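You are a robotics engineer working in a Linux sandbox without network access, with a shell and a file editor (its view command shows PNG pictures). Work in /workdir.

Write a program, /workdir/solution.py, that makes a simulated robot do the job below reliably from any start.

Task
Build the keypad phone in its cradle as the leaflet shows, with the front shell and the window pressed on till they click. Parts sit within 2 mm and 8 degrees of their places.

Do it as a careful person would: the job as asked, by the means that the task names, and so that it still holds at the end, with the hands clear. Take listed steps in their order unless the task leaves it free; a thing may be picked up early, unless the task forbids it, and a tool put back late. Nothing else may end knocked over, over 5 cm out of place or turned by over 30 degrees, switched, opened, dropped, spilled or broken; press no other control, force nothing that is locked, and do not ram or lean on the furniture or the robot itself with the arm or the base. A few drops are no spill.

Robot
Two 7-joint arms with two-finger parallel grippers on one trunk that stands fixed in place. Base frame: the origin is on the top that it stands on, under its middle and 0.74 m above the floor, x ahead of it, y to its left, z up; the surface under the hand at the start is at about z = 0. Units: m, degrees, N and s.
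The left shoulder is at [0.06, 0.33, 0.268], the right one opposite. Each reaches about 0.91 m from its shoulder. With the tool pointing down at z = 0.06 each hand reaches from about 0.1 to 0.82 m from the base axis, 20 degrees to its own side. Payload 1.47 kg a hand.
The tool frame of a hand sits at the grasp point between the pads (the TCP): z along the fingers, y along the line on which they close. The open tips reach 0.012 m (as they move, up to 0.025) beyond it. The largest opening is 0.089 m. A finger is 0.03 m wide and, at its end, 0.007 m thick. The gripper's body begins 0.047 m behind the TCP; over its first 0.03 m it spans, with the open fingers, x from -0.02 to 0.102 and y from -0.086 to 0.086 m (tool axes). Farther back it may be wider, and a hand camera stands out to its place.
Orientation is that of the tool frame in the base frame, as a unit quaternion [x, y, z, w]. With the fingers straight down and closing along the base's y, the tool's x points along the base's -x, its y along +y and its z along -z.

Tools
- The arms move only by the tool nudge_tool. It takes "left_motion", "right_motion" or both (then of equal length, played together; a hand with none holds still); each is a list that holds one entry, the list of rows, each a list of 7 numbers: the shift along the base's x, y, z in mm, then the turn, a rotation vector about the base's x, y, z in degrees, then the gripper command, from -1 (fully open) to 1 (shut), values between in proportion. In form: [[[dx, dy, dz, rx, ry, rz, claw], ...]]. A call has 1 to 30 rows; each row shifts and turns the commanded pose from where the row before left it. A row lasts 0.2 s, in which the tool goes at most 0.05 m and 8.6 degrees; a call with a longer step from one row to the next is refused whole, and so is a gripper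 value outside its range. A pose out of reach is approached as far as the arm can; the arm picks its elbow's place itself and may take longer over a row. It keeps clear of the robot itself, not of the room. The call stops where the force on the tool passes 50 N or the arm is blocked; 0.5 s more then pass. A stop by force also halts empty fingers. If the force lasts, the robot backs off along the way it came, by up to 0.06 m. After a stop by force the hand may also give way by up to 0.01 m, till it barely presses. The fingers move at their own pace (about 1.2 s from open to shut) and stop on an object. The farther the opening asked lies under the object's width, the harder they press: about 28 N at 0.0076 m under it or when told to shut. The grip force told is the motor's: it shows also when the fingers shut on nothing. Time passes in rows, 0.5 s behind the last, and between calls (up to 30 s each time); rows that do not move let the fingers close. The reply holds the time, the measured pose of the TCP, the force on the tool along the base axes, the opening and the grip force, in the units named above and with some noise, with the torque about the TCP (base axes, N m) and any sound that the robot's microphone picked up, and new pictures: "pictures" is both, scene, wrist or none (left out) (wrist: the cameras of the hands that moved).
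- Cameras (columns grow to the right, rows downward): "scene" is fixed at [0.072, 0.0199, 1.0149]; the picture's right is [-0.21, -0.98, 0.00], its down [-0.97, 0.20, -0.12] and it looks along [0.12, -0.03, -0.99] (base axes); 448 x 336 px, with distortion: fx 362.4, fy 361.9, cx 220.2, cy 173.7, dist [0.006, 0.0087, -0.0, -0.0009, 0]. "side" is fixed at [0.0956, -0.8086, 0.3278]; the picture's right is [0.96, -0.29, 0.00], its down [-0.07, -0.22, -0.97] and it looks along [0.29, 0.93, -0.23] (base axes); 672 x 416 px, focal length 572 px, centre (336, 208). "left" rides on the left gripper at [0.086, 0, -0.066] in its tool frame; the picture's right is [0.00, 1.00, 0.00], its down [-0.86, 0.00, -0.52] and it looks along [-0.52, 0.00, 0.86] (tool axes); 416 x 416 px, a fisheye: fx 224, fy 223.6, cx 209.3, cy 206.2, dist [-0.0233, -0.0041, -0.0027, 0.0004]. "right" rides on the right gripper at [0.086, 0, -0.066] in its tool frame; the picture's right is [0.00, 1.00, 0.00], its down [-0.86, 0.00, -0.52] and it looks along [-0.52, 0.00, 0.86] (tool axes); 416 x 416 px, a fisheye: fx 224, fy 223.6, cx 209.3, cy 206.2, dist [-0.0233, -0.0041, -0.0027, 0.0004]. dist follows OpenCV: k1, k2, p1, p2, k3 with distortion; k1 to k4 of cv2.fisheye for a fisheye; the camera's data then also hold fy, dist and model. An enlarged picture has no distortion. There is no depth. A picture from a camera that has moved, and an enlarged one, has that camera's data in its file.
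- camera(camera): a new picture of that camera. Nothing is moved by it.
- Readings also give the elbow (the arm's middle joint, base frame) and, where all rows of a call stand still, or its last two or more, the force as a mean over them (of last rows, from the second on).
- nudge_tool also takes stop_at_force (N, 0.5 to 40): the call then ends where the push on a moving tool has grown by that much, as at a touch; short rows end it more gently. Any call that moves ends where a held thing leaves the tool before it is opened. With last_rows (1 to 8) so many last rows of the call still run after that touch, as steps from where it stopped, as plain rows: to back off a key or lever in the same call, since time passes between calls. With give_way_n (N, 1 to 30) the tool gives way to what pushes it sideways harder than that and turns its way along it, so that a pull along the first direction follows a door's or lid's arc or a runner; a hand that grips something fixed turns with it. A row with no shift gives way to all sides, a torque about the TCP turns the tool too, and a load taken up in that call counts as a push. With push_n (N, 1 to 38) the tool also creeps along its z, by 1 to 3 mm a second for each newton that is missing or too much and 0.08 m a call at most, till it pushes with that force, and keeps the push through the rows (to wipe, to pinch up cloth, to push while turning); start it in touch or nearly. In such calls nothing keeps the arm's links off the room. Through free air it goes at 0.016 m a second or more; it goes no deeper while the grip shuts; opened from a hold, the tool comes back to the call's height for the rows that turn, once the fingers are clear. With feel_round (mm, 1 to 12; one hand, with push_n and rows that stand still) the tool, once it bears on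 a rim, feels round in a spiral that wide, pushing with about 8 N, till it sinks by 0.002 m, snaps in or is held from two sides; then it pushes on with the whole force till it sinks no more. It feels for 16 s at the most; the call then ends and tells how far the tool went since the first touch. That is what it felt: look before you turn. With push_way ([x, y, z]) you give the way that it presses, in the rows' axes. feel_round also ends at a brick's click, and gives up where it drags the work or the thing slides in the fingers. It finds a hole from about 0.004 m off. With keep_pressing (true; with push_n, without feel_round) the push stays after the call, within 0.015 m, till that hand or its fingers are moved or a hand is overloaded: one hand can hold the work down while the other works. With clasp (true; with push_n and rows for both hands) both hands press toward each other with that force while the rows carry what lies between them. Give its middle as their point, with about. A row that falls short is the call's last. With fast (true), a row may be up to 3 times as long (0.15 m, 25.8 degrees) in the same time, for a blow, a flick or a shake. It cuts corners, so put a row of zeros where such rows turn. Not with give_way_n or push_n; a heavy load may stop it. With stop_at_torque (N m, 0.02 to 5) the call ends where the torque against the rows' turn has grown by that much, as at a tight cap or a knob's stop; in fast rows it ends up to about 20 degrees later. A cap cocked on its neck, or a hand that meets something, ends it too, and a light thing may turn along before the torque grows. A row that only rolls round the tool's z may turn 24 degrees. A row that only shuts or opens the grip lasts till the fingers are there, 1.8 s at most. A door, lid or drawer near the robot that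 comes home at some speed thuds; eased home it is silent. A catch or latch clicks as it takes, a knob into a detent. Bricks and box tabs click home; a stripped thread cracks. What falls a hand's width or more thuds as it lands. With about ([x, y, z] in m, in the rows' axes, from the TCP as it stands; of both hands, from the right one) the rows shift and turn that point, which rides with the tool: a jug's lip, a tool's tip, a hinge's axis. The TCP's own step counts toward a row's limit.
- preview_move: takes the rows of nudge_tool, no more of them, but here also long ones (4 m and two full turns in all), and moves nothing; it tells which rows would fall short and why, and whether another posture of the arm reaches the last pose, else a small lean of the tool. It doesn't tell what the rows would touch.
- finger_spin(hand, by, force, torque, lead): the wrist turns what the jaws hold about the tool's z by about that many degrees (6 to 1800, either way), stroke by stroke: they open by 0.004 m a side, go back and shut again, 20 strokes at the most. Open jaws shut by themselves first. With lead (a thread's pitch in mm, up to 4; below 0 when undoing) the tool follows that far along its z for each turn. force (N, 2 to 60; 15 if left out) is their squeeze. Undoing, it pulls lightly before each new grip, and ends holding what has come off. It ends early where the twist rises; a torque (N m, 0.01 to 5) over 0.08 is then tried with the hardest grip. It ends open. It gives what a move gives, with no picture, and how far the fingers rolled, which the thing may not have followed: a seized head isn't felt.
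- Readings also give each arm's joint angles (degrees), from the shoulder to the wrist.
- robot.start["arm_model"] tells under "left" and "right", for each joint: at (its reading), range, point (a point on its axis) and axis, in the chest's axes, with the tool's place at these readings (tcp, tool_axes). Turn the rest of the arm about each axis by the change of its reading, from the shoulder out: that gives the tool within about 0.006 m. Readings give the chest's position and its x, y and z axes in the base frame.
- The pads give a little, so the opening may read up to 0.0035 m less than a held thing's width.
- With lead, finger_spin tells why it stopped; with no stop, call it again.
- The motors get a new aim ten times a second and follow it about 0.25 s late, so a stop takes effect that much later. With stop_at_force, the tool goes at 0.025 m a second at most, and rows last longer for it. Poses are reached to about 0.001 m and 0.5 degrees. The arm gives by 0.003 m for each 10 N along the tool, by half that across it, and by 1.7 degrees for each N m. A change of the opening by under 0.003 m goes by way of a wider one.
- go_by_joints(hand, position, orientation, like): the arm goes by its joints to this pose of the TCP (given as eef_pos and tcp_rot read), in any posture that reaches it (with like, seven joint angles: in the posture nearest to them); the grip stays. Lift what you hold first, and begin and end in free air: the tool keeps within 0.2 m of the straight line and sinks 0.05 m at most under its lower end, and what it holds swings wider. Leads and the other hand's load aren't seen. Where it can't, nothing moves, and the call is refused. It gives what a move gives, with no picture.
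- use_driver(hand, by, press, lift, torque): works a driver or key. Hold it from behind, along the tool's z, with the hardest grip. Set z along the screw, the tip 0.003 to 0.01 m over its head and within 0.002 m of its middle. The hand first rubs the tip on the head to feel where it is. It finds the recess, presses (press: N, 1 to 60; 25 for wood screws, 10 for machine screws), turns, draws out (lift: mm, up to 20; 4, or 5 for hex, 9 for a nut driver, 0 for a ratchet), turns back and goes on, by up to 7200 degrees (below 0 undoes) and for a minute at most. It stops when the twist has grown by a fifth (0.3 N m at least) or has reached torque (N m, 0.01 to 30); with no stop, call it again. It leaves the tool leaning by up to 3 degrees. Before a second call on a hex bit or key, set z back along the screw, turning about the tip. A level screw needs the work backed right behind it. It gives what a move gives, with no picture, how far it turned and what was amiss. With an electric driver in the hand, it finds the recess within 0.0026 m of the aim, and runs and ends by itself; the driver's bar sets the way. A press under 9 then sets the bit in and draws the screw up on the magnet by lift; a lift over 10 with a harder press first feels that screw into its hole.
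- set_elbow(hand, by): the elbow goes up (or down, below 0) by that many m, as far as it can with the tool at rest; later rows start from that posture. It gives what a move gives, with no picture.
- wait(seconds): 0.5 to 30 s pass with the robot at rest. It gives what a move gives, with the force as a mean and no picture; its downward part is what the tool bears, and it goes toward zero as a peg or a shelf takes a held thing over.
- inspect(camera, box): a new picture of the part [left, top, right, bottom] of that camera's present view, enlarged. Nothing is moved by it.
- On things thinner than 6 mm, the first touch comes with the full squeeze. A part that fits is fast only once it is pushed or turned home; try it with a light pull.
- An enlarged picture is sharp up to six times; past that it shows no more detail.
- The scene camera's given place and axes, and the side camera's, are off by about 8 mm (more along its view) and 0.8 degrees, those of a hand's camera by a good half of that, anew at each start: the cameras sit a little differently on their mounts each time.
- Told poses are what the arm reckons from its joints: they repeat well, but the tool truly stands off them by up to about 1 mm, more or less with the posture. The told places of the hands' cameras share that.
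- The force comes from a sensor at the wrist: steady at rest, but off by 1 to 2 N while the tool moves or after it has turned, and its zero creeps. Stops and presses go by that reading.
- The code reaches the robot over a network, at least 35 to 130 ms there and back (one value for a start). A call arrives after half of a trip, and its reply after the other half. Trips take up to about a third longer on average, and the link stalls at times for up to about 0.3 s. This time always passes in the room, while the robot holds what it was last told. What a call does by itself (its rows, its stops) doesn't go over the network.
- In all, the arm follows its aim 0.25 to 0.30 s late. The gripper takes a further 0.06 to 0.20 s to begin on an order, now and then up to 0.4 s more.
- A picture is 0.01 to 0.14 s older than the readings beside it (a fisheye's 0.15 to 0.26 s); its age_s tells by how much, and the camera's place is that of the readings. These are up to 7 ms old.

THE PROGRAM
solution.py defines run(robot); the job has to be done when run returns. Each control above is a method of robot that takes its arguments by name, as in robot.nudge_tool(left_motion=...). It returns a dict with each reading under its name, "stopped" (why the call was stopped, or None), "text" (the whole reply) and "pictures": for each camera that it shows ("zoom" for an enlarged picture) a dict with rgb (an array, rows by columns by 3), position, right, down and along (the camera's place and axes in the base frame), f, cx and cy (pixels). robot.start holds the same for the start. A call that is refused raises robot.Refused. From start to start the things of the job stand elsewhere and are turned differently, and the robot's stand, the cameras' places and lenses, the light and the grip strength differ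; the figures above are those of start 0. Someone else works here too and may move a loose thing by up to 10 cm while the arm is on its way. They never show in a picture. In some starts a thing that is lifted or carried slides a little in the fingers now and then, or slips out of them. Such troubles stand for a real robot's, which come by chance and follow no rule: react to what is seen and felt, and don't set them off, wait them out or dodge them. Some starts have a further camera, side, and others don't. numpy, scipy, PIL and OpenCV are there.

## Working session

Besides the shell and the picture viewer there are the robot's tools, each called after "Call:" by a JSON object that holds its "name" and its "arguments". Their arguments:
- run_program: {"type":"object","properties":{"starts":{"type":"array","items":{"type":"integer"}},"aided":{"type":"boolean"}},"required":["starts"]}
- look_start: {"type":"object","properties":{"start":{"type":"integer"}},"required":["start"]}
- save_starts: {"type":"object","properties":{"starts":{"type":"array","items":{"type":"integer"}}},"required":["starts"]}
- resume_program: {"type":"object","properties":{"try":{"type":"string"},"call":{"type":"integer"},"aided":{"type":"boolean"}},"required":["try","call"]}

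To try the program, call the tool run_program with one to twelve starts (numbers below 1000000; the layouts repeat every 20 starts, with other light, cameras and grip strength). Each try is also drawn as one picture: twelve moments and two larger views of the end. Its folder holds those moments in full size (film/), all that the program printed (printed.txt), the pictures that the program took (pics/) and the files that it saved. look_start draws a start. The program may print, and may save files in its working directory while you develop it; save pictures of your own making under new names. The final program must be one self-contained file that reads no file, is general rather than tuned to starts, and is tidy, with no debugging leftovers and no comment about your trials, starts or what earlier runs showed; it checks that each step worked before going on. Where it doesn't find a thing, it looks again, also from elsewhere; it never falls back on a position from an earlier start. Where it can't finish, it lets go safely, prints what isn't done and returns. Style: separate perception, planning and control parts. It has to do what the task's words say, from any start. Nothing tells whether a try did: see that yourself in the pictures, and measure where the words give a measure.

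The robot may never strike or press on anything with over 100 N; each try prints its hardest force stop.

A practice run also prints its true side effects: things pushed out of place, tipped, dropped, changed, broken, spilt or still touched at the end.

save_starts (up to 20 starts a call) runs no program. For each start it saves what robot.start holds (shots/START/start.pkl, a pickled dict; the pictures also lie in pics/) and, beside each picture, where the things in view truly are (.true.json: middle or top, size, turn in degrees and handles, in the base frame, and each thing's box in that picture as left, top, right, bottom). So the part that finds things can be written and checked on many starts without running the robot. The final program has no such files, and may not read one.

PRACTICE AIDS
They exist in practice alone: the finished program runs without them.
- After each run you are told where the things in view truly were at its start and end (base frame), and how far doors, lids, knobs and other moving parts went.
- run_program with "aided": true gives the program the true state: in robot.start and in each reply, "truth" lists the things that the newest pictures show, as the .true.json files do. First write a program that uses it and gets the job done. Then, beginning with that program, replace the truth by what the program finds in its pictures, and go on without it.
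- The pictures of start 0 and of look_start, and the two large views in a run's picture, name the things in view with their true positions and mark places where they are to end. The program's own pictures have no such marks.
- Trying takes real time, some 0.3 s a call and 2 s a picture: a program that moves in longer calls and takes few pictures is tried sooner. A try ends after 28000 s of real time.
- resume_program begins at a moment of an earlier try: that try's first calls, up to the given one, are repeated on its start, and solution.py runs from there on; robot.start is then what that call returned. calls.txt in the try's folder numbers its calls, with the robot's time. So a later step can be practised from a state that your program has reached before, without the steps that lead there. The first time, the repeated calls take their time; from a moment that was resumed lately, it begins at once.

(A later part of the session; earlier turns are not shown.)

```bash
cd /workdir && cat src/20_models.py src/25_catalogue.py src/30_edges.py
```

```text
# --------------------------------------------------------------------------------------
# What the things look like. Each is a set of rounded rectangles in its own frame, whose
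# origin is the middle of its underside.
# --------------------------------------------------------------------------------------

# Colour contrasts by which the two sides of an edge differ.
LIGHT, RED, YELLOW, GREEN = unit(np.array([[1, 1, 1], [1, -1, 0], [1, 0, -1], [-1, 1, 0]]))
DARK, BLUE, ANY = -LIGHT, -YELLOW, np.zeros(3)


@dataclass
class Shape:
    """A print, a body or an opening.

    `profile` lists (widening, height) for the rims that may form its outline in a picture,
    the top one first. `cue` is how its inside differs from its outside; with none, its
    outline is not used. `keep` selects the stretches of the outline that exist.
    """
    centre: tuple
    size: tuple
    radius: float
    profile: list
    colour: tuple = None
    cue: np.ndarray = None
    opening: bool = False
    keep: object = None

    def distance(self, points):
        """How far the points lie outside the shape, seen from above."""
        d = np.abs(points[..., :2] - self.centre) - np.array(self.size) / 2 + self.radius
        return np.linalg.norm(np.maximum(d, 0), axis=-1) + np.minimum(d.max(-1), 0) - self.radius

    def outline(self, spacing):
        """Points along the outline and the outward normals there."""
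        core = np.array(self.size) / 2 - self.radius
        points, normals = [], []
        for side in range(4):
            angle = side * np.pi / 2
            normal = np.round([np.cos(angle), np.sin(angle)])
            along = np.array([-normal[1], normal[0]])
            half = core[1 - side % 2] - (0.35 if self.radius < 0.5 else 0)
            count = int(np.ceil(2 * half / spacing))
            for k in range(count):
                points.append(normal * (core + self.radius) + along * half * ((2 * k + 1) / count - 1))
                normals.append(normal)
            count = int(np.ceil(self.radius * np.pi / 2 / spacing)) if self.radius >= 1.4 else 0
            for arc in angle + (np.arange(count) + 0.5) / max(count, 1) * np.pi / 2:
                normals.append(np.array([np.cos(arc), np.sin(arc)]))
                points.append((normal + along) * core + normals[-1] * self.radius)
        points, normals = np.array(points) + self.centre, np.array(normals)
        kept = self.keep(*points.T) if self.keep else slice(None)
        return points[kept], normals[kept]


class Model:
    """A thing's size and looks, with its edges and colours laid out as sample points.

    `solids` is what fingers coming from above can meet of it, where that is not just a box.
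    A `glossy` thing may mirror a lamp, so that its colours tell nothing.
    """

    def __init__(self, name, size, shapes, symmetry=360, solids=(), glossy=False):
        self.name, self.size, self.shapes, self.symmetry = name, np.array(size, float), shapes, symmetry
        self.glossy = glossy
        self.radius = np.hypot(*self.size[:2]) / 2
        self.top = Z * self.size[2]
        self.corners = np.array(list(itertools.product((-0.5, 0.5), (-0.5, 0.5), (0, 1)))) * self.size
        self.solids = solids or [Shape((0, 0), size[:2], 1, at(size[2]))]

        rims, normals, cues = [], [], []
        for shape in (s for s in shapes if s.cue is not None):
            points, outward = shape.outline(max(0.5, np.sqrt(self.radius) / 5))
            profile = (shape.profile * 2)[:2]
            rims.append(np.stack([np.c_[points + outward * wider, np.full(len(points), z)]
                                  for wider, z in profile], axis=1))
            sign = -1 if shape.opening else 1
            normals.append(np.c_[sign * outward, np.zeros(len(points))])
            cues.append(np.tile(sign * shape.cue, (len(points), 1)))
        self.rims, self.normals, self.cues = map(np.concatenate, (rims, normals, cues))

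        spots = grid((0, 0), self.radius, self.radius / 20).reshape(-1, 2)
        spots = spots[shapes[0].distance(spots) < 0]
        self.spots, self.tints = np.c_[spots, np.full(len(spots), size[2])], self.paint(spots, self.radius / 20)

    def paint(self, points, blur):
        """The thing's colours at these points of its top."""
        colours = np.zeros((*points.shape[:-1], 3)) + self.shapes[0].colour
        for shape in (s for s in self.shapes if s.colour):
            cover = np.clip(0.5 - shape.distance(points) / blur, 0, 1)[..., None]
            colours += cover * (shape.colour - colours)
        return colours


def at(*heights):
    """The profile of a shape with upright sides."""
    return [(0, z) for z in heights]


CREAM, MAROON, CHARCOAL, GOLD = (165, 160, 147), (100, 45, 56), (48, 46, 45), (180, 138, 48)
TABLE = (100, 110, 111)
GREY_ON_MAROON = unit(np.array([-0.3, 1, 0.3]))

CRADLE_SIZE = (156, 72, 12)
LEAFLET_SIZE, LEAFLET_SLOPE = (323, 420), 55
FLOOR, RIBS, RIM, POSTS, PINS = 1.45, 3.45, 3.95, 7.35, 11.6      # heights in the back shell
POST_PLACES = [(x, y) for x in (-50.3, 50.3) for y in (-16.85, 16.85)]
SHELL_POCKETS = [((44, -7.5), (13, 6.4)), ((44, 7.5), (9, 9)), ((24, 0), (14, 22)),
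                 ((-49.5, 0), (7, 22)), ((-15, 0), (53, 34))]
BOARD_POCKETS = [((48.7, 0), (6, 14)), ((21.55, 0), (41, 35)), ((-25, 0), (43, 37))]


def ribs(pockets, wider, profile, cue):
    """The ribs round pockets; those of the long pockets leave the middle of each side open."""
    return [Shape(centre, np.add(size, wider), 0, profile, cue=cue,
                  keep=(lambda x, y, middle=centre[0]: abs(x - middle) > 14) if size[0] > 30 else None)
            for centre, size in pockets]


def walls(centre, inside, thickness, height):
    """Four straight walls round a rectangle."""
    outside = np.add(inside, 2 * thickness)
    return [Shape(centre + side * axis * (outside - thickness) / 2, np.where(axis, thickness, outside), 0, at(height))
            for axis in np.eye(2) for side in (-1, 1)]


BACK_SHELL = Model("back shell", (112, 47, RIM), [
    Shape((0, 0), (150, 66), 2, at(0), CREAM),
    Shape((0, 0), (112.3, 47.15), 6.2, at(RIM), MAROON, RED),
    Shape((0, 0), (109.6, 44.45), 4.9, at(RIM), cue=-RED),
    *ribs(SHELL_POCKETS, 3.3, at(RIBS), GREY_ON_MAROON),
    *[Shape(place, (4.7, 4.7), 2.35, at(POSTS), cue=LIGHT) for place in POST_PLACES]],
    solids=[Shape((0, 0), CRADLE_SIZE[:2], 1, at(0)), Shape((0, 0), (112, 47), 6, at(FLOOR)),
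            *walls((0, 0), (109.6, 44.4), 5.5, RIM),
            *[wall for centre, size in SHELL_POCKETS for wall in walls(centre, size, 1.65, RIBS)],
            *[Shape(place, (4.7, 4.7), 2.35, at(POSTS)) for place in POST_PLACES],
            *[Shape(place, (2.6, 2.6), 1.3, at(PINS)) for place in POST_PLACES if place[1] > 0]])

SHELL_OUTLINE = Model("back shell", BACK_SHELL.size, BACK_SHELL.shapes[:2])

MOTOR = Model("vibration motor", (13, 6.4, 5), [
    Shape((0, 0), (13, 6.4), 1.2, at(5, 0), (35, 65, 105), -X),
    Shape((0, 0), (6.95, 3.55), 0, at(5), (140, 140, 132), X)], symmetry=180)

CAMERA = Model("camera module", (9, 9, 5), [
    Shape((0, 0), (9, 9), 1.2, at(5), (120, 118, 112)),
    Shape((0, 0), (8, 8), 0.6, at(5), (160, 96, 32), YELLOW),
    Shape((0, 0), (4.05, 4.05), 0, at(5), CHARCOAL, -X)], symmetry=90)

LOUDSPEAKER = Model("loudspeaker", (14, 22, 5), [
    Shape((0, 0), (14.05, 22.05), 2.2, at(4.7, 0), CHARCOAL, DARK),
    Shape((0, 0), (9.65, 16.8), 4.3, at(5), (145, 141, 133), LIGHT),
    Shape((0, 0), (5.75, 11.6), 2.8, at(5), (97, 95, 91), DARK)], symmetry=180)

ANTENNA = Model("antenna block", (7, 22, 5), [
    Shape((0, 0), (6.9, 21.9), 1.2, at(5), (165, 160, 147), LIGHT),
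    *[Shape((0, 4 * k), (5, 1.6), 0, at(5), GOLD, YELLOW) for k in range(-2, 3)]], symmetry=180)

BATTERY = Model("battery", (53, 34, 5), [
    Shape((0, 0), (52.8, 33.8), 1.6, at(5), (160, 157, 147), LIGHT),
    Shape((-11, 10.5), (24, 4.5), 0, at(5), (100, 104, 108)),
    Shape((-7.5, 0), (31, 3), 0, at(5), (110, 108, 102)),
    Shape((22.4, 0), (6.8, 32.7), 0, at(5), (35, 35, 35), DARK),
    *[Shape((23.2, -4.5 * k), (4.5, 3.2), 0, at(5), (150, 118, 45), X) for k in range(3)]])

MAIN_BOARD = Model("main board", (106, 42, 1), [
    Shape((0, 0), (106, 41.9), 0, at(1, 0), (48, 80, 56), DARK),
    *[Shape((-41.6 + 7 * i, 11.5 * j), (4.6, 4.6), 2.3, at(1.1), GOLD, X) for i in range(5) for j in (-1, 0, 1)],
    *ribs(BOARD_POCKETS, 2.7, at(2.5, 1), X),
    *[Shape((x, 16.85), (3.2, 3.2), 1.6, at(1), cue=-GREEN) for x in (-50.25, 50.25)]],
    solids=[Shape((0, 0), (106, 42), 0, at(1)), Shape((0, 0), (106, 40), 0, at(2.5))])

EARPIECE = Model("earpiece", (6, 14, 4), [
    Shape((0, 0), (6, 14.05), 1.55, at(4, 0), (160, 118, 38), YELLOW),
    Shape((0, 0), (2.7, 9.15), 0, at(4), CHARCOAL, -X)], symmetry=180)

DISPLAY = Model("display", (41, 35, 4), [
    Shape((0, 0), (48, 42), 0, at(0), TABLE),
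    Shape((0, 0), (40.7, 34.85), 0, at(4), (180, 176, 166), LIGHT),
    Shape((2, 0), (34.55, 31.55), 0, at(4), (40, 47, 50), DARK),
    Shape((-18.3, 0), (3.6, 21), 0, at(4), (185, 115, 30), -Z)], glossy=True)

KEY_MAT = Model("key mat", (39, 33, 7), [
    Shape((0, 0), (43, 37), 3, at(2), (135, 131, 122)),
    Shape((0, 0), (39, 33), 2.1, at(7, 2.15), (70, 68, 66), DARK),
    Shape((12.7, 0), (11.85, 11), 0, at(7), (150, 144, 132), LIGHT),
    Shape((12.7, 0), (5.25, 5.25), 0, at(7), (62, 60, 57), DARK),
    Shape((9.4, 11.15), (5.55, 9.4), 0, at(7), (80, 142, 84), Y),
    Shape((9.4, -11.15), (5.55, 9.4), 0, at(7), (155, 58, 50), X)],
    solids=[Shape((0, 0), (43, 37), 3, at(2)), Shape((0, 0), (39, 33), 2, at(7))])

FRONT_SHELL = Model("front shell", (112, 47, 10.2), [
    Shape((0, 0), (128, 63), 14, at(0), (125, 125, 118)),
    Shape((0, 0), (112, 46.85), 6.3, at(10.2, 0), (52, 49, 47), DARK),
    Shape((-25, 0), (40.9, 34.8), 0, at(10.2, 8.9), (95, 92, 84), ANY, opening=True),
    Shape((23.3, 0), (35.7, 32), 0, at(10.2, 8.9), (92, 89, 82), ANY, opening=True),
    Shape((22.1, 0), (47.15, 41.15), 0, at(11.5, 10.2), cue=RED),
    Shape((49.9, 0), (1.9, 12.3), 0, at(10.2), (160, 157, 150), LIGHT)],
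    solids=[Shape((0, 0), (112, 47), 6, at(10.2)), Shape((22.1, 0), (47.2, 41.2), 0, at(11.5))])

WINDOW = Model("display window", (44, 38, 2), [
    Shape((0, 0), (51, 45), 3, at(0), TABLE),
    Shape((0, 0), (44.1, 38.1), 3, at(2), (170, 167, 160), ANY),
    Shape((0, 0), (39.15, 33.15), 0, at(2), (98, 104, 99), ANY)], symmetry=180, glossy=True)

PARTS_BOARDS = [Model("parts board", (170, length, 5), [
    Shape((0, 0), (200, length + 30), 6, at(0), TABLE),
    Shape((0, 0), (170, length), 6, at(5), CREAM, YELLOW)], symmetry=180) for length in (170, 190)]

# The blocks on which the flat parts are laid out.
STANDS = {model: Model("stand", (*model.size[:2] - 14, 12), [Shape((0, 0), model.size[:2] - 14, 0, at(12), TABLE, ANY)])
          for model in (MAIN_BOARD, DISPLAY, KEY_MAT, WINDOW)}

# The leaflet's steps in their order: each part, what it goes onto, and its place there.
SEATS = {CAMERA: (BACK_SHELL, (44, 7.5, FLOOR)),
         MOTOR: (BACK_SHELL, (44, -7.5, FLOOR)),
         LOUDSPEAKER: (BACK_SHELL, (24, 0, FLOOR)),
         ANTENNA: (BACK_SHELL, (-49.5, 0, FLOOR)),
         BATTERY: (BACK_SHELL, (-15, 0, FLOOR)),
         MAIN_BOARD: (BACK_SHELL, (0, 0, POSTS)),
         EARPIECE: (MAIN_BOARD, (48.7, 0, 1)),
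         DISPLAY: (MAIN_BOARD, (21.55, 0, 1)),
         KEY_MAT: (MAIN_BOARD, (-25, 0, 1)),
         FRONT_SHELL: (BACK_SHELL, (0, 0, RIM)),
         WINDOW: (FRONT_SHELL, (22.1, 0, 10.2))}
CLICKING = (FRONT_SHELL, WINDOW)
# --------------------------------------------------------------------------------------
# Perception: pictures, and fitting a model's edges to them
# --------------------------------------------------------------------------------------

class View:
    """A picture without distortion of what lies within `radius` of `target`, and the camera's pose."""

    def __init__(self, picture, camera, target, radius):
        self.rgb = cv2.GaussianBlur(picture["rgb"].astype(np.float32), (0, 0), 0.7)
        self.focal = picture["f"]
        self.centre = np.array([picture["cx"], picture["cy"]])
        self.camera, self.target, self.radius = camera, target, radius
        self.visible = np.pad(np.ones(np.array(self.rgb.shape[:2]) - 6, np.uint8), 3)

    def hide(self, corners):
        """Leaves out of the picture what lies behind the convex body with these corners."""
        cv2.fillConvexPoly(self.visible, cv2.convexHull(self.project(corners).astype(np.int32)), 0)

    def project(self, points):
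        local = (points - self.camera[:3, 3]) @ self.camera[:3, :3]
        return local[..., :2] / np.maximum(local[..., 2:], 1.0) * self.focal + self.centre

    def contains(self, pixels):
        index = np.clip(pixels + 0.5, 0, np.array(self.visible.shape[::-1]) - 1).astype(int)
        return self.visible[index[..., 1], index[..., 0]] > 0

    def colours(self, pixels):
        """The colours at a two-dimensional array of pixels."""
        return cv2.remap(self.rgb, pixels.astype(np.float32), None, cv2.INTER_LINEAR,
                         borderMode=cv2.BORDER_REPLICATE)

    def pixel_size(self, point):
        return max((point - self.camera[:3, 3]) @ self.camera[:3, 2], 1.0) / self.focal


def fisheye_box(lens, points):
    """The box of a hand camera's picture whose enlargement shows the points, given in the camera's frame."""
    slopes = points[:, :2] / points[:, 2:]
    half = max(np.ptp(slopes, axis=0).max() / 2, 0.16)
    corners = (slopes.min(axis=0) + slopes.max(axis=0)) / 2 + half * np.array([(-1, -1), (-1, 1), (1, -1), (1, 1)])
    angle = np.arctan(np.linalg.norm(corners, axis=1, keepdims=True))
    bent = angle * np.polyval([*lens["dist"][::-1], 1], angle ** 2)
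    pixels = unit(corners) * bent * lens["f"] + (lens["cx"], lens["cy"])
    box = np.clip(np.sort(pixels, axis=0)[1:3], [[0], [50]], len(lens["rgb"]) - np.array([[50], [0]]))
    return box.round().astype(int).ravel().tolist()


class Edges:
    """Where a picture shows the edges of a model, within `reach` of where a pose puts them."""

    def __init__(self, view, model, T, reach):
        rims = view.project(apply(T, model.rims))
        top = model.rims[:, 0]
        along = unit(view.project(apply(T, top + 0.1 * np.cross(Z, model.normals))) - rims[:, 0])
        outward = view.project(apply(T, top + 0.1 * model.normals)) - rims[:, 0]
        normals = along[:, ::-1] * [1, -1]
        normals *= np.sign(np.sum(normals * outward, axis=1))[:, None]
        index = np.arange(len(rims))
        outermost = np.argmax(np.sum(rims * normals[:, None], axis=2), axis=1)
        pixels = rims[index, outermost]

        self.scale = view.pixel_size(T[:3, 3])
        span = max(reach / self.scale, 2.0)
        offsets = np.arange(-np.ceil(span) - 2, np.ceil(span) + 2.1, 0.5)
        profile = view.colours(pixels[:, None] + offsets[:, None] * normals[:, None])
        slope, offsets = profile[:, :-4] - profile[:, 4:], offsets[2:-2]
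        contrast = np.where(model.cues.any(axis=1)[:, None],
                            np.einsum("nsc,nc->ns", slope, model.cues), np.linalg.norm(slope, axis=2))
        before, here, after = contrast[:, :-2], contrast[:, 1:-1], contrast[:, 2:]
        offsets = offsets[1:-1]
        peaks = here * ((here >= before) & (here > after))
        best = index, np.argmax(peaks * np.exp(-(offsets / span) ** 2), axis=1)
        bend = np.minimum(before[best] - 2 * here[best] + after[best], -1e-6)
        offset = offsets[best[1]] + 0.25 * (before[best] - after[best]) / bend

        self.in_view = view.contains(pixels)
        self.found = found = self.in_view & (peaks[best] > 4)
        self.view, self.points, self.normals = view, model.rims[index, outermost][found], normals[found]
        self.pixels = (pixels + offset[:, None] * normals)[found]
        self.weights = np.minimum(peaks[best][found] / 20, 1.0)

    def misses(self, T):
        """How far, in pixels, each edge at the pose T lies from where it was found."""
        return np.sum((self.view.project(apply(T, self.points)) - self.pixels) * self.normals, axis=1)


def robust_solve(misses, start, spread, weights, tolerance):
    """The parameters that make `misses` small, ignoring misses well above `tolerance`.

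    Each parameter is expected within its `spread` of zero; one with no spread is fixed.
    """
    x, free = np.array(start, float), np.flatnonzero(spread)
    stiffness = 1 / np.asarray(spread, float)[free] ** 2
    for _ in range(5):
        miss = misses(x)
        jacobian = np.array([misses(x + 0.01 * np.eye(len(x))[k]) - miss for k in free]) / 0.01
        weighted = jacobian * weights / (1 + (miss / tolerance) ** 2) ** 2
        x[free] -= np.linalg.solve(weighted @ jacobian.T + np.diag(stiffness),
                                   weighted @ miss + stiffness * x[free])
    return x


def narrowing(reach):
    """Ever shorter search distances, down to a quarter of a millimetre."""
    return np.geomspace(reach, 0.25, 3 + int(np.log2(max(reach, 0.25) / 0.25)))


def tolerances(edges, reach):
    return np.concatenate([np.full(len(e.weights), max(1.0, 1.2 * reach / e.scale)) for e in edges])


SLIDING = (20, 20, 0, 0, 0, 20)
LEVEL = (20, 20, 20, 0, 0, 20)
FREE = (20, 20, 20, 20, 20, 20)


def fit(views, model, guess, spread=SLIDING, reach=1.5):
    """The pose near `guess` at which the model's edges lie on those in the pictures.

    `spread` tells how far it may shift along and turn about its own axes.
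    """
    def varied(x):
        return guess @ pose(model.top + x[:3], x[3:]) @ pose(-model.top)

    x = np.zeros(6)
    for distance in narrowing(reach):
        edges = [Edges(view, model, varied(x), distance) for view in views]
        x = robust_solve(lambda p: np.concatenate([e.misses(varied(p)) for e in edges]), x, spread,
                         np.concatenate([e.weights for e in edges]), tolerances(edges, distance))
    return varied(x)


def edge_support(views, model, T):
    """The share of the model's edges that the pictures show where the pose T puts them."""
    edges = [Edges(view, model, T, 0.6) for view in views]
    hits = sum(np.sum(np.abs(e.misses(T)) < max(0.8, 0.2 / e.scale)) for e in edges)
    return hits / max(sum(e.in_view.sum() for e in edges), 0.3 * len(model.rims))


def best_fit(views, model, guesses, spread=SLIDING, reach=1.5):
    """The best of the fits from several guesses, and its edge support."""
    fits = [fit(views, model, guess, spread, reach) for guess in guesses]
    return max(((T, edge_support(views, model, T)) for T in fits), key=lambda result: result[1])
```

```bash
cd /workdir && cat src/35_search.py src/50_arms.py
```

```text
# --------------------------------------------------------------------------------------
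# Perception: finding things by their colours, and measuring where they are
# --------------------------------------------------------------------------------------

def from_above(view, points, height):
    """What the picture shows at a grid of places on a level plane, and where it shows anything."""
    pixels = view.project(np.dstack([points, np.full(points.shape[:2], height)]))
    return view.colours(pixels), view.contains(pixels)


def features(image, model):
    """What the model is told by: the colours, or for a glossy one the way in which the edges run."""
    if not model.glossy:
        return image
    along_x, along_y = np.gradient(image, axis=(0, 1))
    slopes = along_x + 1j * along_y
    ways = np.sum(slopes ** 2, axis=2) / (np.sum(np.abs(slopes) ** 2, axis=2) + 150)
    return np.dstack([ways.real, ways.imag, np.zeros_like(ways.real)]).astype(np.float32)


@functools.cache
def templates(model, step):
    """(yaw, pattern, mask) for each way in which the model may be turned."""
    outline = model.shapes[0]
    places = grid((0, 0), np.hypot(*outline.size) / 2, step)
    result = []
    for yaw in np.arange(0, model.symmetry, 12 if model.radius < 15 else 6):
        points = places @ turn(Z, yaw)[:2, :2]
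        mask = outline.distance(points) < 0
        colours = features(model.paint(points, 2 * step), model)
        result.append((yaw, np.float32((colours - colours[mask].mean()) * mask[..., None]), np.float32(mask)))
    return result


def search(view, model, centre, half, count=1):
    """The level poses within `half` of the centre that look most like the model, as (likeness, pose)."""
    step = max(0.45 if half < 30 else 0.75, model.radius / 24)
    patterns = templates(model, step)
    border = len(patterns[0][2]) // 2
    points = grid(centre, half + border * step, step)
    image, seen = from_above(view, points, centre[2] + model.size[2])
    image = features(image, model)
    image[~seen] = image.mean()
    total, squares = image.sum(axis=2), np.square(image).sum(axis=2)
    scores = []
    for _, pattern, mask in patterns:
        variance = (cv2.matchTemplate(squares, mask, cv2.TM_CCORR)
                    - cv2.matchTemplate(total, mask, cv2.TM_CCORR) ** 2 / (3 * mask.sum()))
        contrast = np.linalg.norm(pattern)
        scores.append(cv2.matchTemplate(image, pattern / contrast, cv2.TM_CCORR)
                      / np.sqrt(np.maximum(variance, (0.55 * contrast) ** 2)))
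    turns, points = np.argmax(scores, axis=0), points[border:-border, border:-border]
    return [(score, flat(*points[peak], centre[2], patterns[turns[peak]][0]))
            for score, peak in peaks_of(np.max(scores, axis=0), points, model.radius, count)]


def peaks_of(scores, points, apart, count):
    """The highest scores on a grid of points, some way apart from each other, with their indices."""
    for _ in range(count):
        peak = np.unravel_index(np.argmax(scores), scores.shape)
        yield scores[peak], peak
        scores = np.where(np.linalg.norm(points - points[peak], axis=2) < apart, -1, scores)


def sightings(view, model):
    """Poses at which the view may show the model, as (score from 0 to 1, pose)."""
    found = []
    for score, rough in search(view, model, view.target, view.radius - 5, 4):
        if score > 0.3:
            T = fit([view], model, rough, (20, 20, 4, 0, 0, 20), 1 + model.radius / 15)
            level = flat(*T[:2, 3], np.clip(T[2, 3], 0, 12), yaw_of(T)) if model.radius > 15 else rough
            found.append(((score + edge_support([view], model, T)) / 2, level))
    return found


def specks(view):
    """Places where anything small stands out from plain ground, scored like doubtful sightings."""
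    points = grid(view.target, view.radius + 10, 1.0)
    image, seen = from_above(view, points, view.target[2])
    image = cv2.GaussianBlur(image, (0, 0), 1.5)
    steps = [np.round(16 * turn(Z, yaw)[0, :2]).astype(int) for yaw in range(0, 360, 30)]
    differences = np.sort([np.linalg.norm(image - np.roll(image, step, (0, 1)), axis=2) for step in steps], axis=0)
    contrast = cv2.blur(differences[1], (3, 3)) * cv2.erode(np.uint8(seen), np.ones((33, 33)), borderValue=0)
    return [(0.52 + score / 1000, flat(*points[peak], view.target[2]))
            for score, peak in peaks_of(contrast, points, 16, 8) if score > 20]


def two_toned(view):
    """The view with all that has the table's hue made plain, and all else made cream."""
    hue = view.rgb / (view.rgb.sum(axis=2, keepdims=True) + 1)
    warmth = hue @ YELLOW
    table = np.median(hue[warmth <= np.percentile(warmth, 40)], axis=0)
    result = copy.copy(view)
    result.rgb = np.float32(np.where(np.linalg.norm(hue - table, axis=2, keepdims=True) < 0.018, TABLE, CREAM))
    return result


def likeness(view, model, T):
    """How well, from -1 to 1, the picture's colours agree with those of the model at the pose T."""
    pixels = view.project(apply(T, model.spots))
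    seen = view.contains(pixels)
    if seen.mean() < 0.3:
        return 0.0
    return np.corrcoef(view.colours(pixels[None])[0, seen].ravel(), model.tints[seen].ravel())[0, 1]


def measure(views, model, level_pose):
    """The full pose of a thing that looks like `level_pose` in the first view, and its edge support."""
    top = apply(level_pose, model.top)
    ray = views[0].camera[:3, 3] - top

    def guess(height, yaw, lean=0 * Z):
        return (moved(level_pose, ray / ray[2] * (height - level_pose[2, 3])) @ turn(Z, yaw)
                @ pose(model.top, lean) @ pose(-model.top))

    def looks(T):
        return np.mean([likeness(view, model, T) for view in views])

    def refined(guesses, spread):
        T = fit(views, model, best_fit(views, model, guesses, spread, 1.2 + model.radius / 25)[0], FREE, 1)
        return T, np.mean([best_fit([view], model, [T], (0.2, 0.2, 0, 0, 0, 0), 0.4)[1] for view in views])

    yaws = range(0, model.symmetry, 180)
    level = refined([guess(height, yaw) for height in range(0, 30, 3) for yaw in yaws], LEVEL)
    if level[1] > 0.85:
        return level
    guesses = [max((guess(height, yaw, axis * tilt) for height in range(28)), key=looks)
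               for yaw in yaws for axis in (X, Y, -X, -Y) for tilt in (7, 15, 30, 45)]
    leaning = refined(sorted(guesses, key=looks)[-5:], FREE)
    return leaning if leaning[1] > level[1] + 0.05 else level


def leaflet_in(view, shell):
    """The pose of the middle of the leaflet's lower edge, with x up its slope and z out of its face."""
    width = LEAFLET_SIZE[1]
    edge = np.array([(0, y, 0) for y in np.linspace(-0.48, 0.48, 24) * width]
                    + [(x, side * width / 2, 0) for side in (-1, 1) for x in np.linspace(10, 130, 8)])
    inward = np.repeat([X, Y, -Y], (24, 8, 8), axis=0)
    paper = unit(np.subtract(CREAM, TABLE)) + 2 * YELLOW
    feet = grid(shell[:2, 3] + (240, 0), 260, 4).reshape(-1, 2)
    feet = np.c_[feet, np.zeros(len(feet))][np.abs(feet[:, 0] - shell[0, 3] - 240) < 130]
    found = []
    for yaw in np.arange(-15, 15.1, 1.5):
        slope = turn(Z, yaw) @ turn(Y, -LEAFLET_SLOPE)
        inside, outside = (view.project(feet[:, None] + apply(slope, edge + by * inward)) for by in (3, -4))
        contrast = np.clip((view.colours(inside) - view.colours(outside)) @ paper, 0, 70)
        scores = np.mean(contrast * view.contains(inside) * view.contains(outside), axis=1)
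        found.append((scores.max(), moved(slope, feet[np.argmax(scores)])))
    return max(found, key=lambda result: result[0])


def fit_shell(view, near):
    """The back shell's pose in one view of it, turned like the pose `near`."""
    T = flat(*search(view, BACK_SHELL, near[:3, 3], 25)[0][1][:3, 3], yaw_of(near))
    return fit([view], BACK_SHELL, fit([view], SHELL_OUTLINE, T, LEVEL, 5), LEVEL, 0.6)


def calibrate(views, tools, mount, shell):
    """The camera's true place on the tool, and the back shell's pose, from views of it all round."""
    def varied(x):
        return stepped(mount, x[:6]), stepped(shell, x[6:])

    def aim_cameras(x):
        camera_on_tool, T = varied(x)
        for view, tool in zip(views, tools):
            view.camera = tool @ camera_on_tool
        return T

    def mark_misses(x):
        corners = apply(aim_cameras(x), BACK_SHELL.corners)
        return np.concatenate([view.project(corners) - mark for view, mark in zip(views, marks)]).ravel()

    def edge_misses(x):
        T = aim_cameras(x)
        return np.concatenate([e.misses(T) for e in edges])

    x, spread = np.zeros(12), (10, 10, 0, 1, 1, 1, 20, 20, 20, 0.2, 0.2, 10)
    for _ in range(3):
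        T = aim_cameras(x)
        marks = [view.project(apply(fit_shell(view, T), BACK_SHELL.corners)) for view in views]
        for tolerance in (100, 20, 5):
            x = robust_solve(mark_misses, x, spread, 0.02, tolerance)
    for distance in narrowing(0.8):
        T = aim_cameras(x)
        edges = [Edges(view, BACK_SHELL, T, distance) for view in views]
        x = robust_solve(edge_misses, x, spread, np.concatenate([e.weights for e in edges]), tolerances(edges, distance))
    return *varied(x), edge_support(views, BACK_SHELL, aim_cameras(x))
# --------------------------------------------------------------------------------------
# Planning: postures and ways of the arms
# --------------------------------------------------------------------------------------

WRIST_TO_TOOL = 247
CAMERA_ON_TOOL = (86, 0, -66)
FULL_OPENING = 88.9
FINGER_WIDTH, FINGER_CORNER = 30, 2
LOWEST_TRAVEL = 58              # of the tool; the fingertips then clear all that lies about


def tip_reach(opening):
    """How far the fingertips reach beyond the tool's origin; they open along an arc."""
    return np.interp(opening, (0, 5.9, 17.8, 36, 52.8, 70.7, 88.9), (24.35, 24.75, 24.95, 24.4, 22.2, 18.2, 12.3))


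def hovering(goal):
    """The pose straight above the goal at which the hand can travel."""
    return moved(goal, Z * max(LOWEST_TRAVEL + 5 - goal[2, 3], 16))


def hand_spheres(opening):
    """Spheres (x, y, z, radius) that hold the fingers, the gripper, its camera and the wrist."""
    fingers = [(0, side * (opening / 2 + out), z, radius) for side in (-1, 1)
               for out, z, radius in ((0, 10, 17), (10, -25, 22), (12, -65, 32))]
    return np.array(fingers + [(86, 0, -72, 24), (55, 0, -95, 20), (-8, 0, -105, 50),
                               (0, 0, -160, 45), (0, 0, -205, 48), (0, 0, -250, 55)], float)


def hand_outlines(opening):
    """The corners of boxes that hold what the hand's camera sees of the hand itself."""
    tip, gap = tip_reach(opening), opening / 2
    boxes = [((-20, 22), (-60, 60), (-80, -45))]
    for side in (-1, 1):
        boxes += [((-15.5, 15.5), (side * (gap - 0.7), side * (gap + 8)), (tip - 65, tip + 0.5)),
                  ((-9, 9), (side * gap, side * (gap + 14)), (tip - 65, tip - 8)),
                  ((-15.5, 15.5), (side * gap, side * (gap + 40)), (-70, tip - 42))]
    return [np.array(list(itertools.product(*box))) for box in boxes]


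class Arm:
    """The kinematics of an arm that keeps its elbow straight above the line to its wrist."""

    def __init__(self, model, chest):
        self.readings = np.array(model["at"], float)
        self.low, self.high = np.array(model["range"], float).T + [[4], [-4]]
        self.low[5], self.high[5] = 10, 135          # the wrist neither straight nor folded up
        self.points = apply(chest, 1000 * np.array(model["point"]))
        self.axes = unit(np.array(model["axis"], float)) @ chest[:3, :3].T
        self.tool = chest @ frame(1000 * np.array(model["tcp"]), model["tool_axes"])
        self.shoulder = self.points[0]

    def placed(self, joints):
        """The joints' axes, a point on each, and the tool's pose."""
        T, axes, points = np.eye(4), [], []
        for axis, point, angle in zip(self.axes, self.points, joints - self.readings):
            step = turn(axis, angle)
            step[:3, 3] = point - step[:3, :3] @ point
            T = T @ step
            axes.append(T[:3, :3] @ axis)
            points.append(apply(T, point))
        return np.array(axes), np.array(points), T @ self.tool

    def joints_for(self, goal):
        """The joint angles that put the tool at the pose, or None."""
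        x, y, _ = apply(goal, -WRIST_TO_TOOL * Z) - self.shoulder
        sense, azimuth = np.sign(self.axes[0, 2]), np.degrees(np.arctan2(y, x))
        roll = sense * (azimuth - yaw_of(goal @ FINGERS_DOWN)) - 180
        joints, free = np.array([sense * azimuth, 0, 0, 125, 0, 55, roll]), [0, 1, 3, 4, 5, 6]
        for _ in range(25):
            axes, points, tool = self.placed(joints)
            error = difference(goal, tool) * (1, 1, 1, 5, 5, 5)
            if np.linalg.norm(error) < 0.2:
                joints[6] = wrap(joints[6])
                return joints if np.all((joints > self.low) & (joints < self.high)) else None
            jacobian = np.c_[np.radians(np.cross(axes, tool[:3, 3] - points)), 5 * axes][free]
            step = np.linalg.solve(jacobian @ jacobian.T + 0.05 * np.eye(6), jacobian @ error)
            joints[free] += step * min(1, 25 / np.abs(step).max())
        return None

    def spheres(self, joints, opening):
        """Spheres that hold the upper arm and forearm, spheres that hold the hand, and the tool's pose."""
        axes, points, tool = self.placed(joints)
        elbow, wrist = points[3], points[4]
        crook = wrist + axes[4] * ((elbow - wrist) @ axes[4])
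        links = np.vstack([np.linspace(points[1], points[2], 5), elbow, np.linspace(crook, wrist, 6)])
        hand = hand_spheres(opening)
        hand[:, :3] = apply(tool, hand[:, :3])
        return np.c_[links, (100, 95, 85, 85, 85, 95, 70, 70, 70, 70, 66, 62)], hand, tool


def prism_distance(points, centre, size, radius, bottom, top):
    sideways = Shape(centre, size, radius, []).distance(points)
    upward = np.maximum(bottom - points[:, 2], points[:, 2] - top)
    return np.hypot(np.maximum(sideways, 0), np.maximum(upward, 0))


def sphere_gap(some, others):
    return np.min(np.linalg.norm(some[:, None, :3] - others[:, :3], axis=2) - some[:, None, 3] - others[:, 3])


class Room:
    """What an arm has to keep clear of: the robot's own stand, the other arm and the leaflet."""

    CAMERA_STAND = [((0, 0), (110, 110), 55, 0, 80), ((-25, 0), (210, 56), 5, 82, 114),
                    ((-25, 0), (70, 40), 20, 110, 250), ((-90, 0), (130, 40), 20, 250, 700)]

    def __init__(self, arms):
        self.arms, self.leaflet = arms, None
        self.shunned = []           # (arm, pose) of moves that failed
        self.fixtures = self.CAMERA_STAND + [(arm.shoulder[:2], (width, width), width / 2, 0, top)
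                                             for arm in arms for width, top in ((130, 14), (104, 330))]
        self.parked = {arm: np.concatenate(arm.spheres(arm.joints_for(self.parking(arm)), 40)[:2]) for arm in arms}

    @staticmethod
    def parking(arm):
        """A pose high before the arm's own shoulder, out of the other arm's way."""
        x, y, z = arm.shoulder
        return flat(x + 200, y, z + 250, -90 * np.sign(y)) @ FINGERS_DOWN

    def leaflet_distance(self, points):
        """How far the points are from the leaflet and its stand, or from where it may be until it is found."""
        if self.leaflet is None:
            return np.maximum(380 - points[:, 0], points[:, 2] - 270)
        local = apply(inverse(self.leaflet), points)
        beyond = np.c_[local[:, 2], np.abs(local[:, 1]) - LEAFLET_SIZE[1] / 2, local[:, 0] - LEAFLET_SIZE[0]]
        return np.linalg.norm(np.maximum(beyond, 0), axis=1) - 4

    def distance(self, points):
        """How far the points are from all that stands still."""
        return np.min([self.leaflet_distance(points), *(prism_distance(points, *f) for f in self.fixtures)], axis=0)

    def is_clear(self, arm, joints, opening, margin=4, lowest=-np.inf):
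        """Whether the arm touches nothing in this posture and keeps its elbow in."""
        links, hand, tool = arm.spheres(joints, opening)
        outward = links[:, 1] * np.sign(arm.shoulder[1])
        if tool[2, 3] < lowest or outward.max() > max(outward[0] + 95, outward[-1]):
            return False
        moving = np.r_[links[4:], hand]
        other = next(spheres for owner, spheres in self.parked.items() if owner is not arm)
        return margin < min(np.min(self.distance(moving[:, :3]) - moving[:, 3]), sphere_gap(moving, other),
                            sphere_gap(hand, links[:3]), np.min(hand[6:, 2] - hand[6:, 3]) - 20)

    def posture(self, arm, goal, opening):
        """Joint angles at which the arm reaches the pose and touches nothing, or None."""
        if any(who is arm and np.all(np.abs(difference(T, goal)) < (12, 12, 12, 6, 6, 12)) for who, T in self.shunned):
            return None
        joints = arm.joints_for(goal)
        return joints if joints is not None and self.is_clear(arm, joints, opening) else None

    def route(self, arm, joints, goal, opening):
        """The lowest clear way to the goal, as (pose, joint angles) of each stop, or None."""
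        start, last = arm.placed(joints)[2], self.posture(arm, goal, opening)
        if last is None:
            return None
        stops = [(start, joints), (goal, last)]
        lowest = min(LOWEST_TRAVEL, start[2, 3] - 2, goal[2, 3] - 2)

        @functools.cache
        def passable(a, b):
            first, second = stops[a][1], stops[b][1]
            way = np.linspace(first, second, 3 + int(np.max(np.abs(second - first) / (2, 2, 2, 2, 4, 4, 10))))
            return all(self.is_clear(arm, between, opening, 0, lowest) for between in way[1:-1])

        if passable(0, 1):
            return stops[1:]
        for T in self.detours(arm, start, arm.placed((joints + last) / 2)[2], goal):
            between = self.posture(arm, T, opening)
            if between is not None:
                stops.append((T, between))

        def effort(way):
            return (sum(np.linalg.norm(stops[a][1] - stops[b][1]) + 20 for a, b in zip(way, way[1:]))
                    + 2 * max(stops[k][0][2, 3] for k in way))

        ways = [(0, *via, 1) for count in (1, 2) for via in itertools.permutations(range(2, len(stops)), count)]
        for way in sorted(ways, key=effort):
            if passable(*way[-2:]) and all(passable(a, b) for a, b in zip(way, way[1:])):
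                return [stops[k] for k in way[1:]]
        return None

    @staticmethod
    def detours(arm, start, halfway, goal):
        """Poses to go by: above the ends, halfway, and in the free middle of the table."""
        level = max((start[2, 3] + goal[2, 3]) / 2, LOWEST_TRAVEL + 15)
        for lift in (0, 30, 120, 260):
            yield moved(halfway, Z * (level + lift - halfway[2, 3]))
            for end in (start, goal):
                yield moved(end, Z * (lift + 15))
                for y in (0, 0.6 * arm.shoulder[1]):
                    yield flat(290, y, level + lift, yaw_of(end @ FINGERS_DOWN)) @ FINGERS_DOWN

    def viewpoint(self, arm, now, target, opening, earlier=(), distance=65, slant=0):
        """A clear pose, turned much like `now`, from which the hand's camera sees the target.

        It looks from about `slant` degrees off straight above, and from another side than
        the `earlier` views did.
        """
        choices = []
        for yaw, pitch, ahead, farther in itertools.product(
                range(-180, 180, 30), (0, -15, 20, 40), (115, 85, 45, 0), (0, 45, 130)):
            T = (flat(*target, yaw_of(now @ FINGERS_DOWN) + yaw) @ FINGERS_DOWN @ turn(Y, pitch)
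                 @ pose((-ahead, 0, -distance - farther)))
            ray = unit(apply(T, CAMERA_ON_TOOL) - target)
            if T[2, 3] > LOWEST_TRAVEL and all(angle_between(ray, view.camera[:3, 3] - target) > 35 for view in earlier):
                choices.append((abs(yaw) / 6 + abs(pitch) + farther / 2 + abs(angle_between(ray, Z) * np.sign(ray[:2] @ T[:2, 0]) - slant), T))
        choices.sort(key=lambda choice: choice[0])
        return next((T for _, T in choices if self.posture(arm, T, opening) is not None), None)
```

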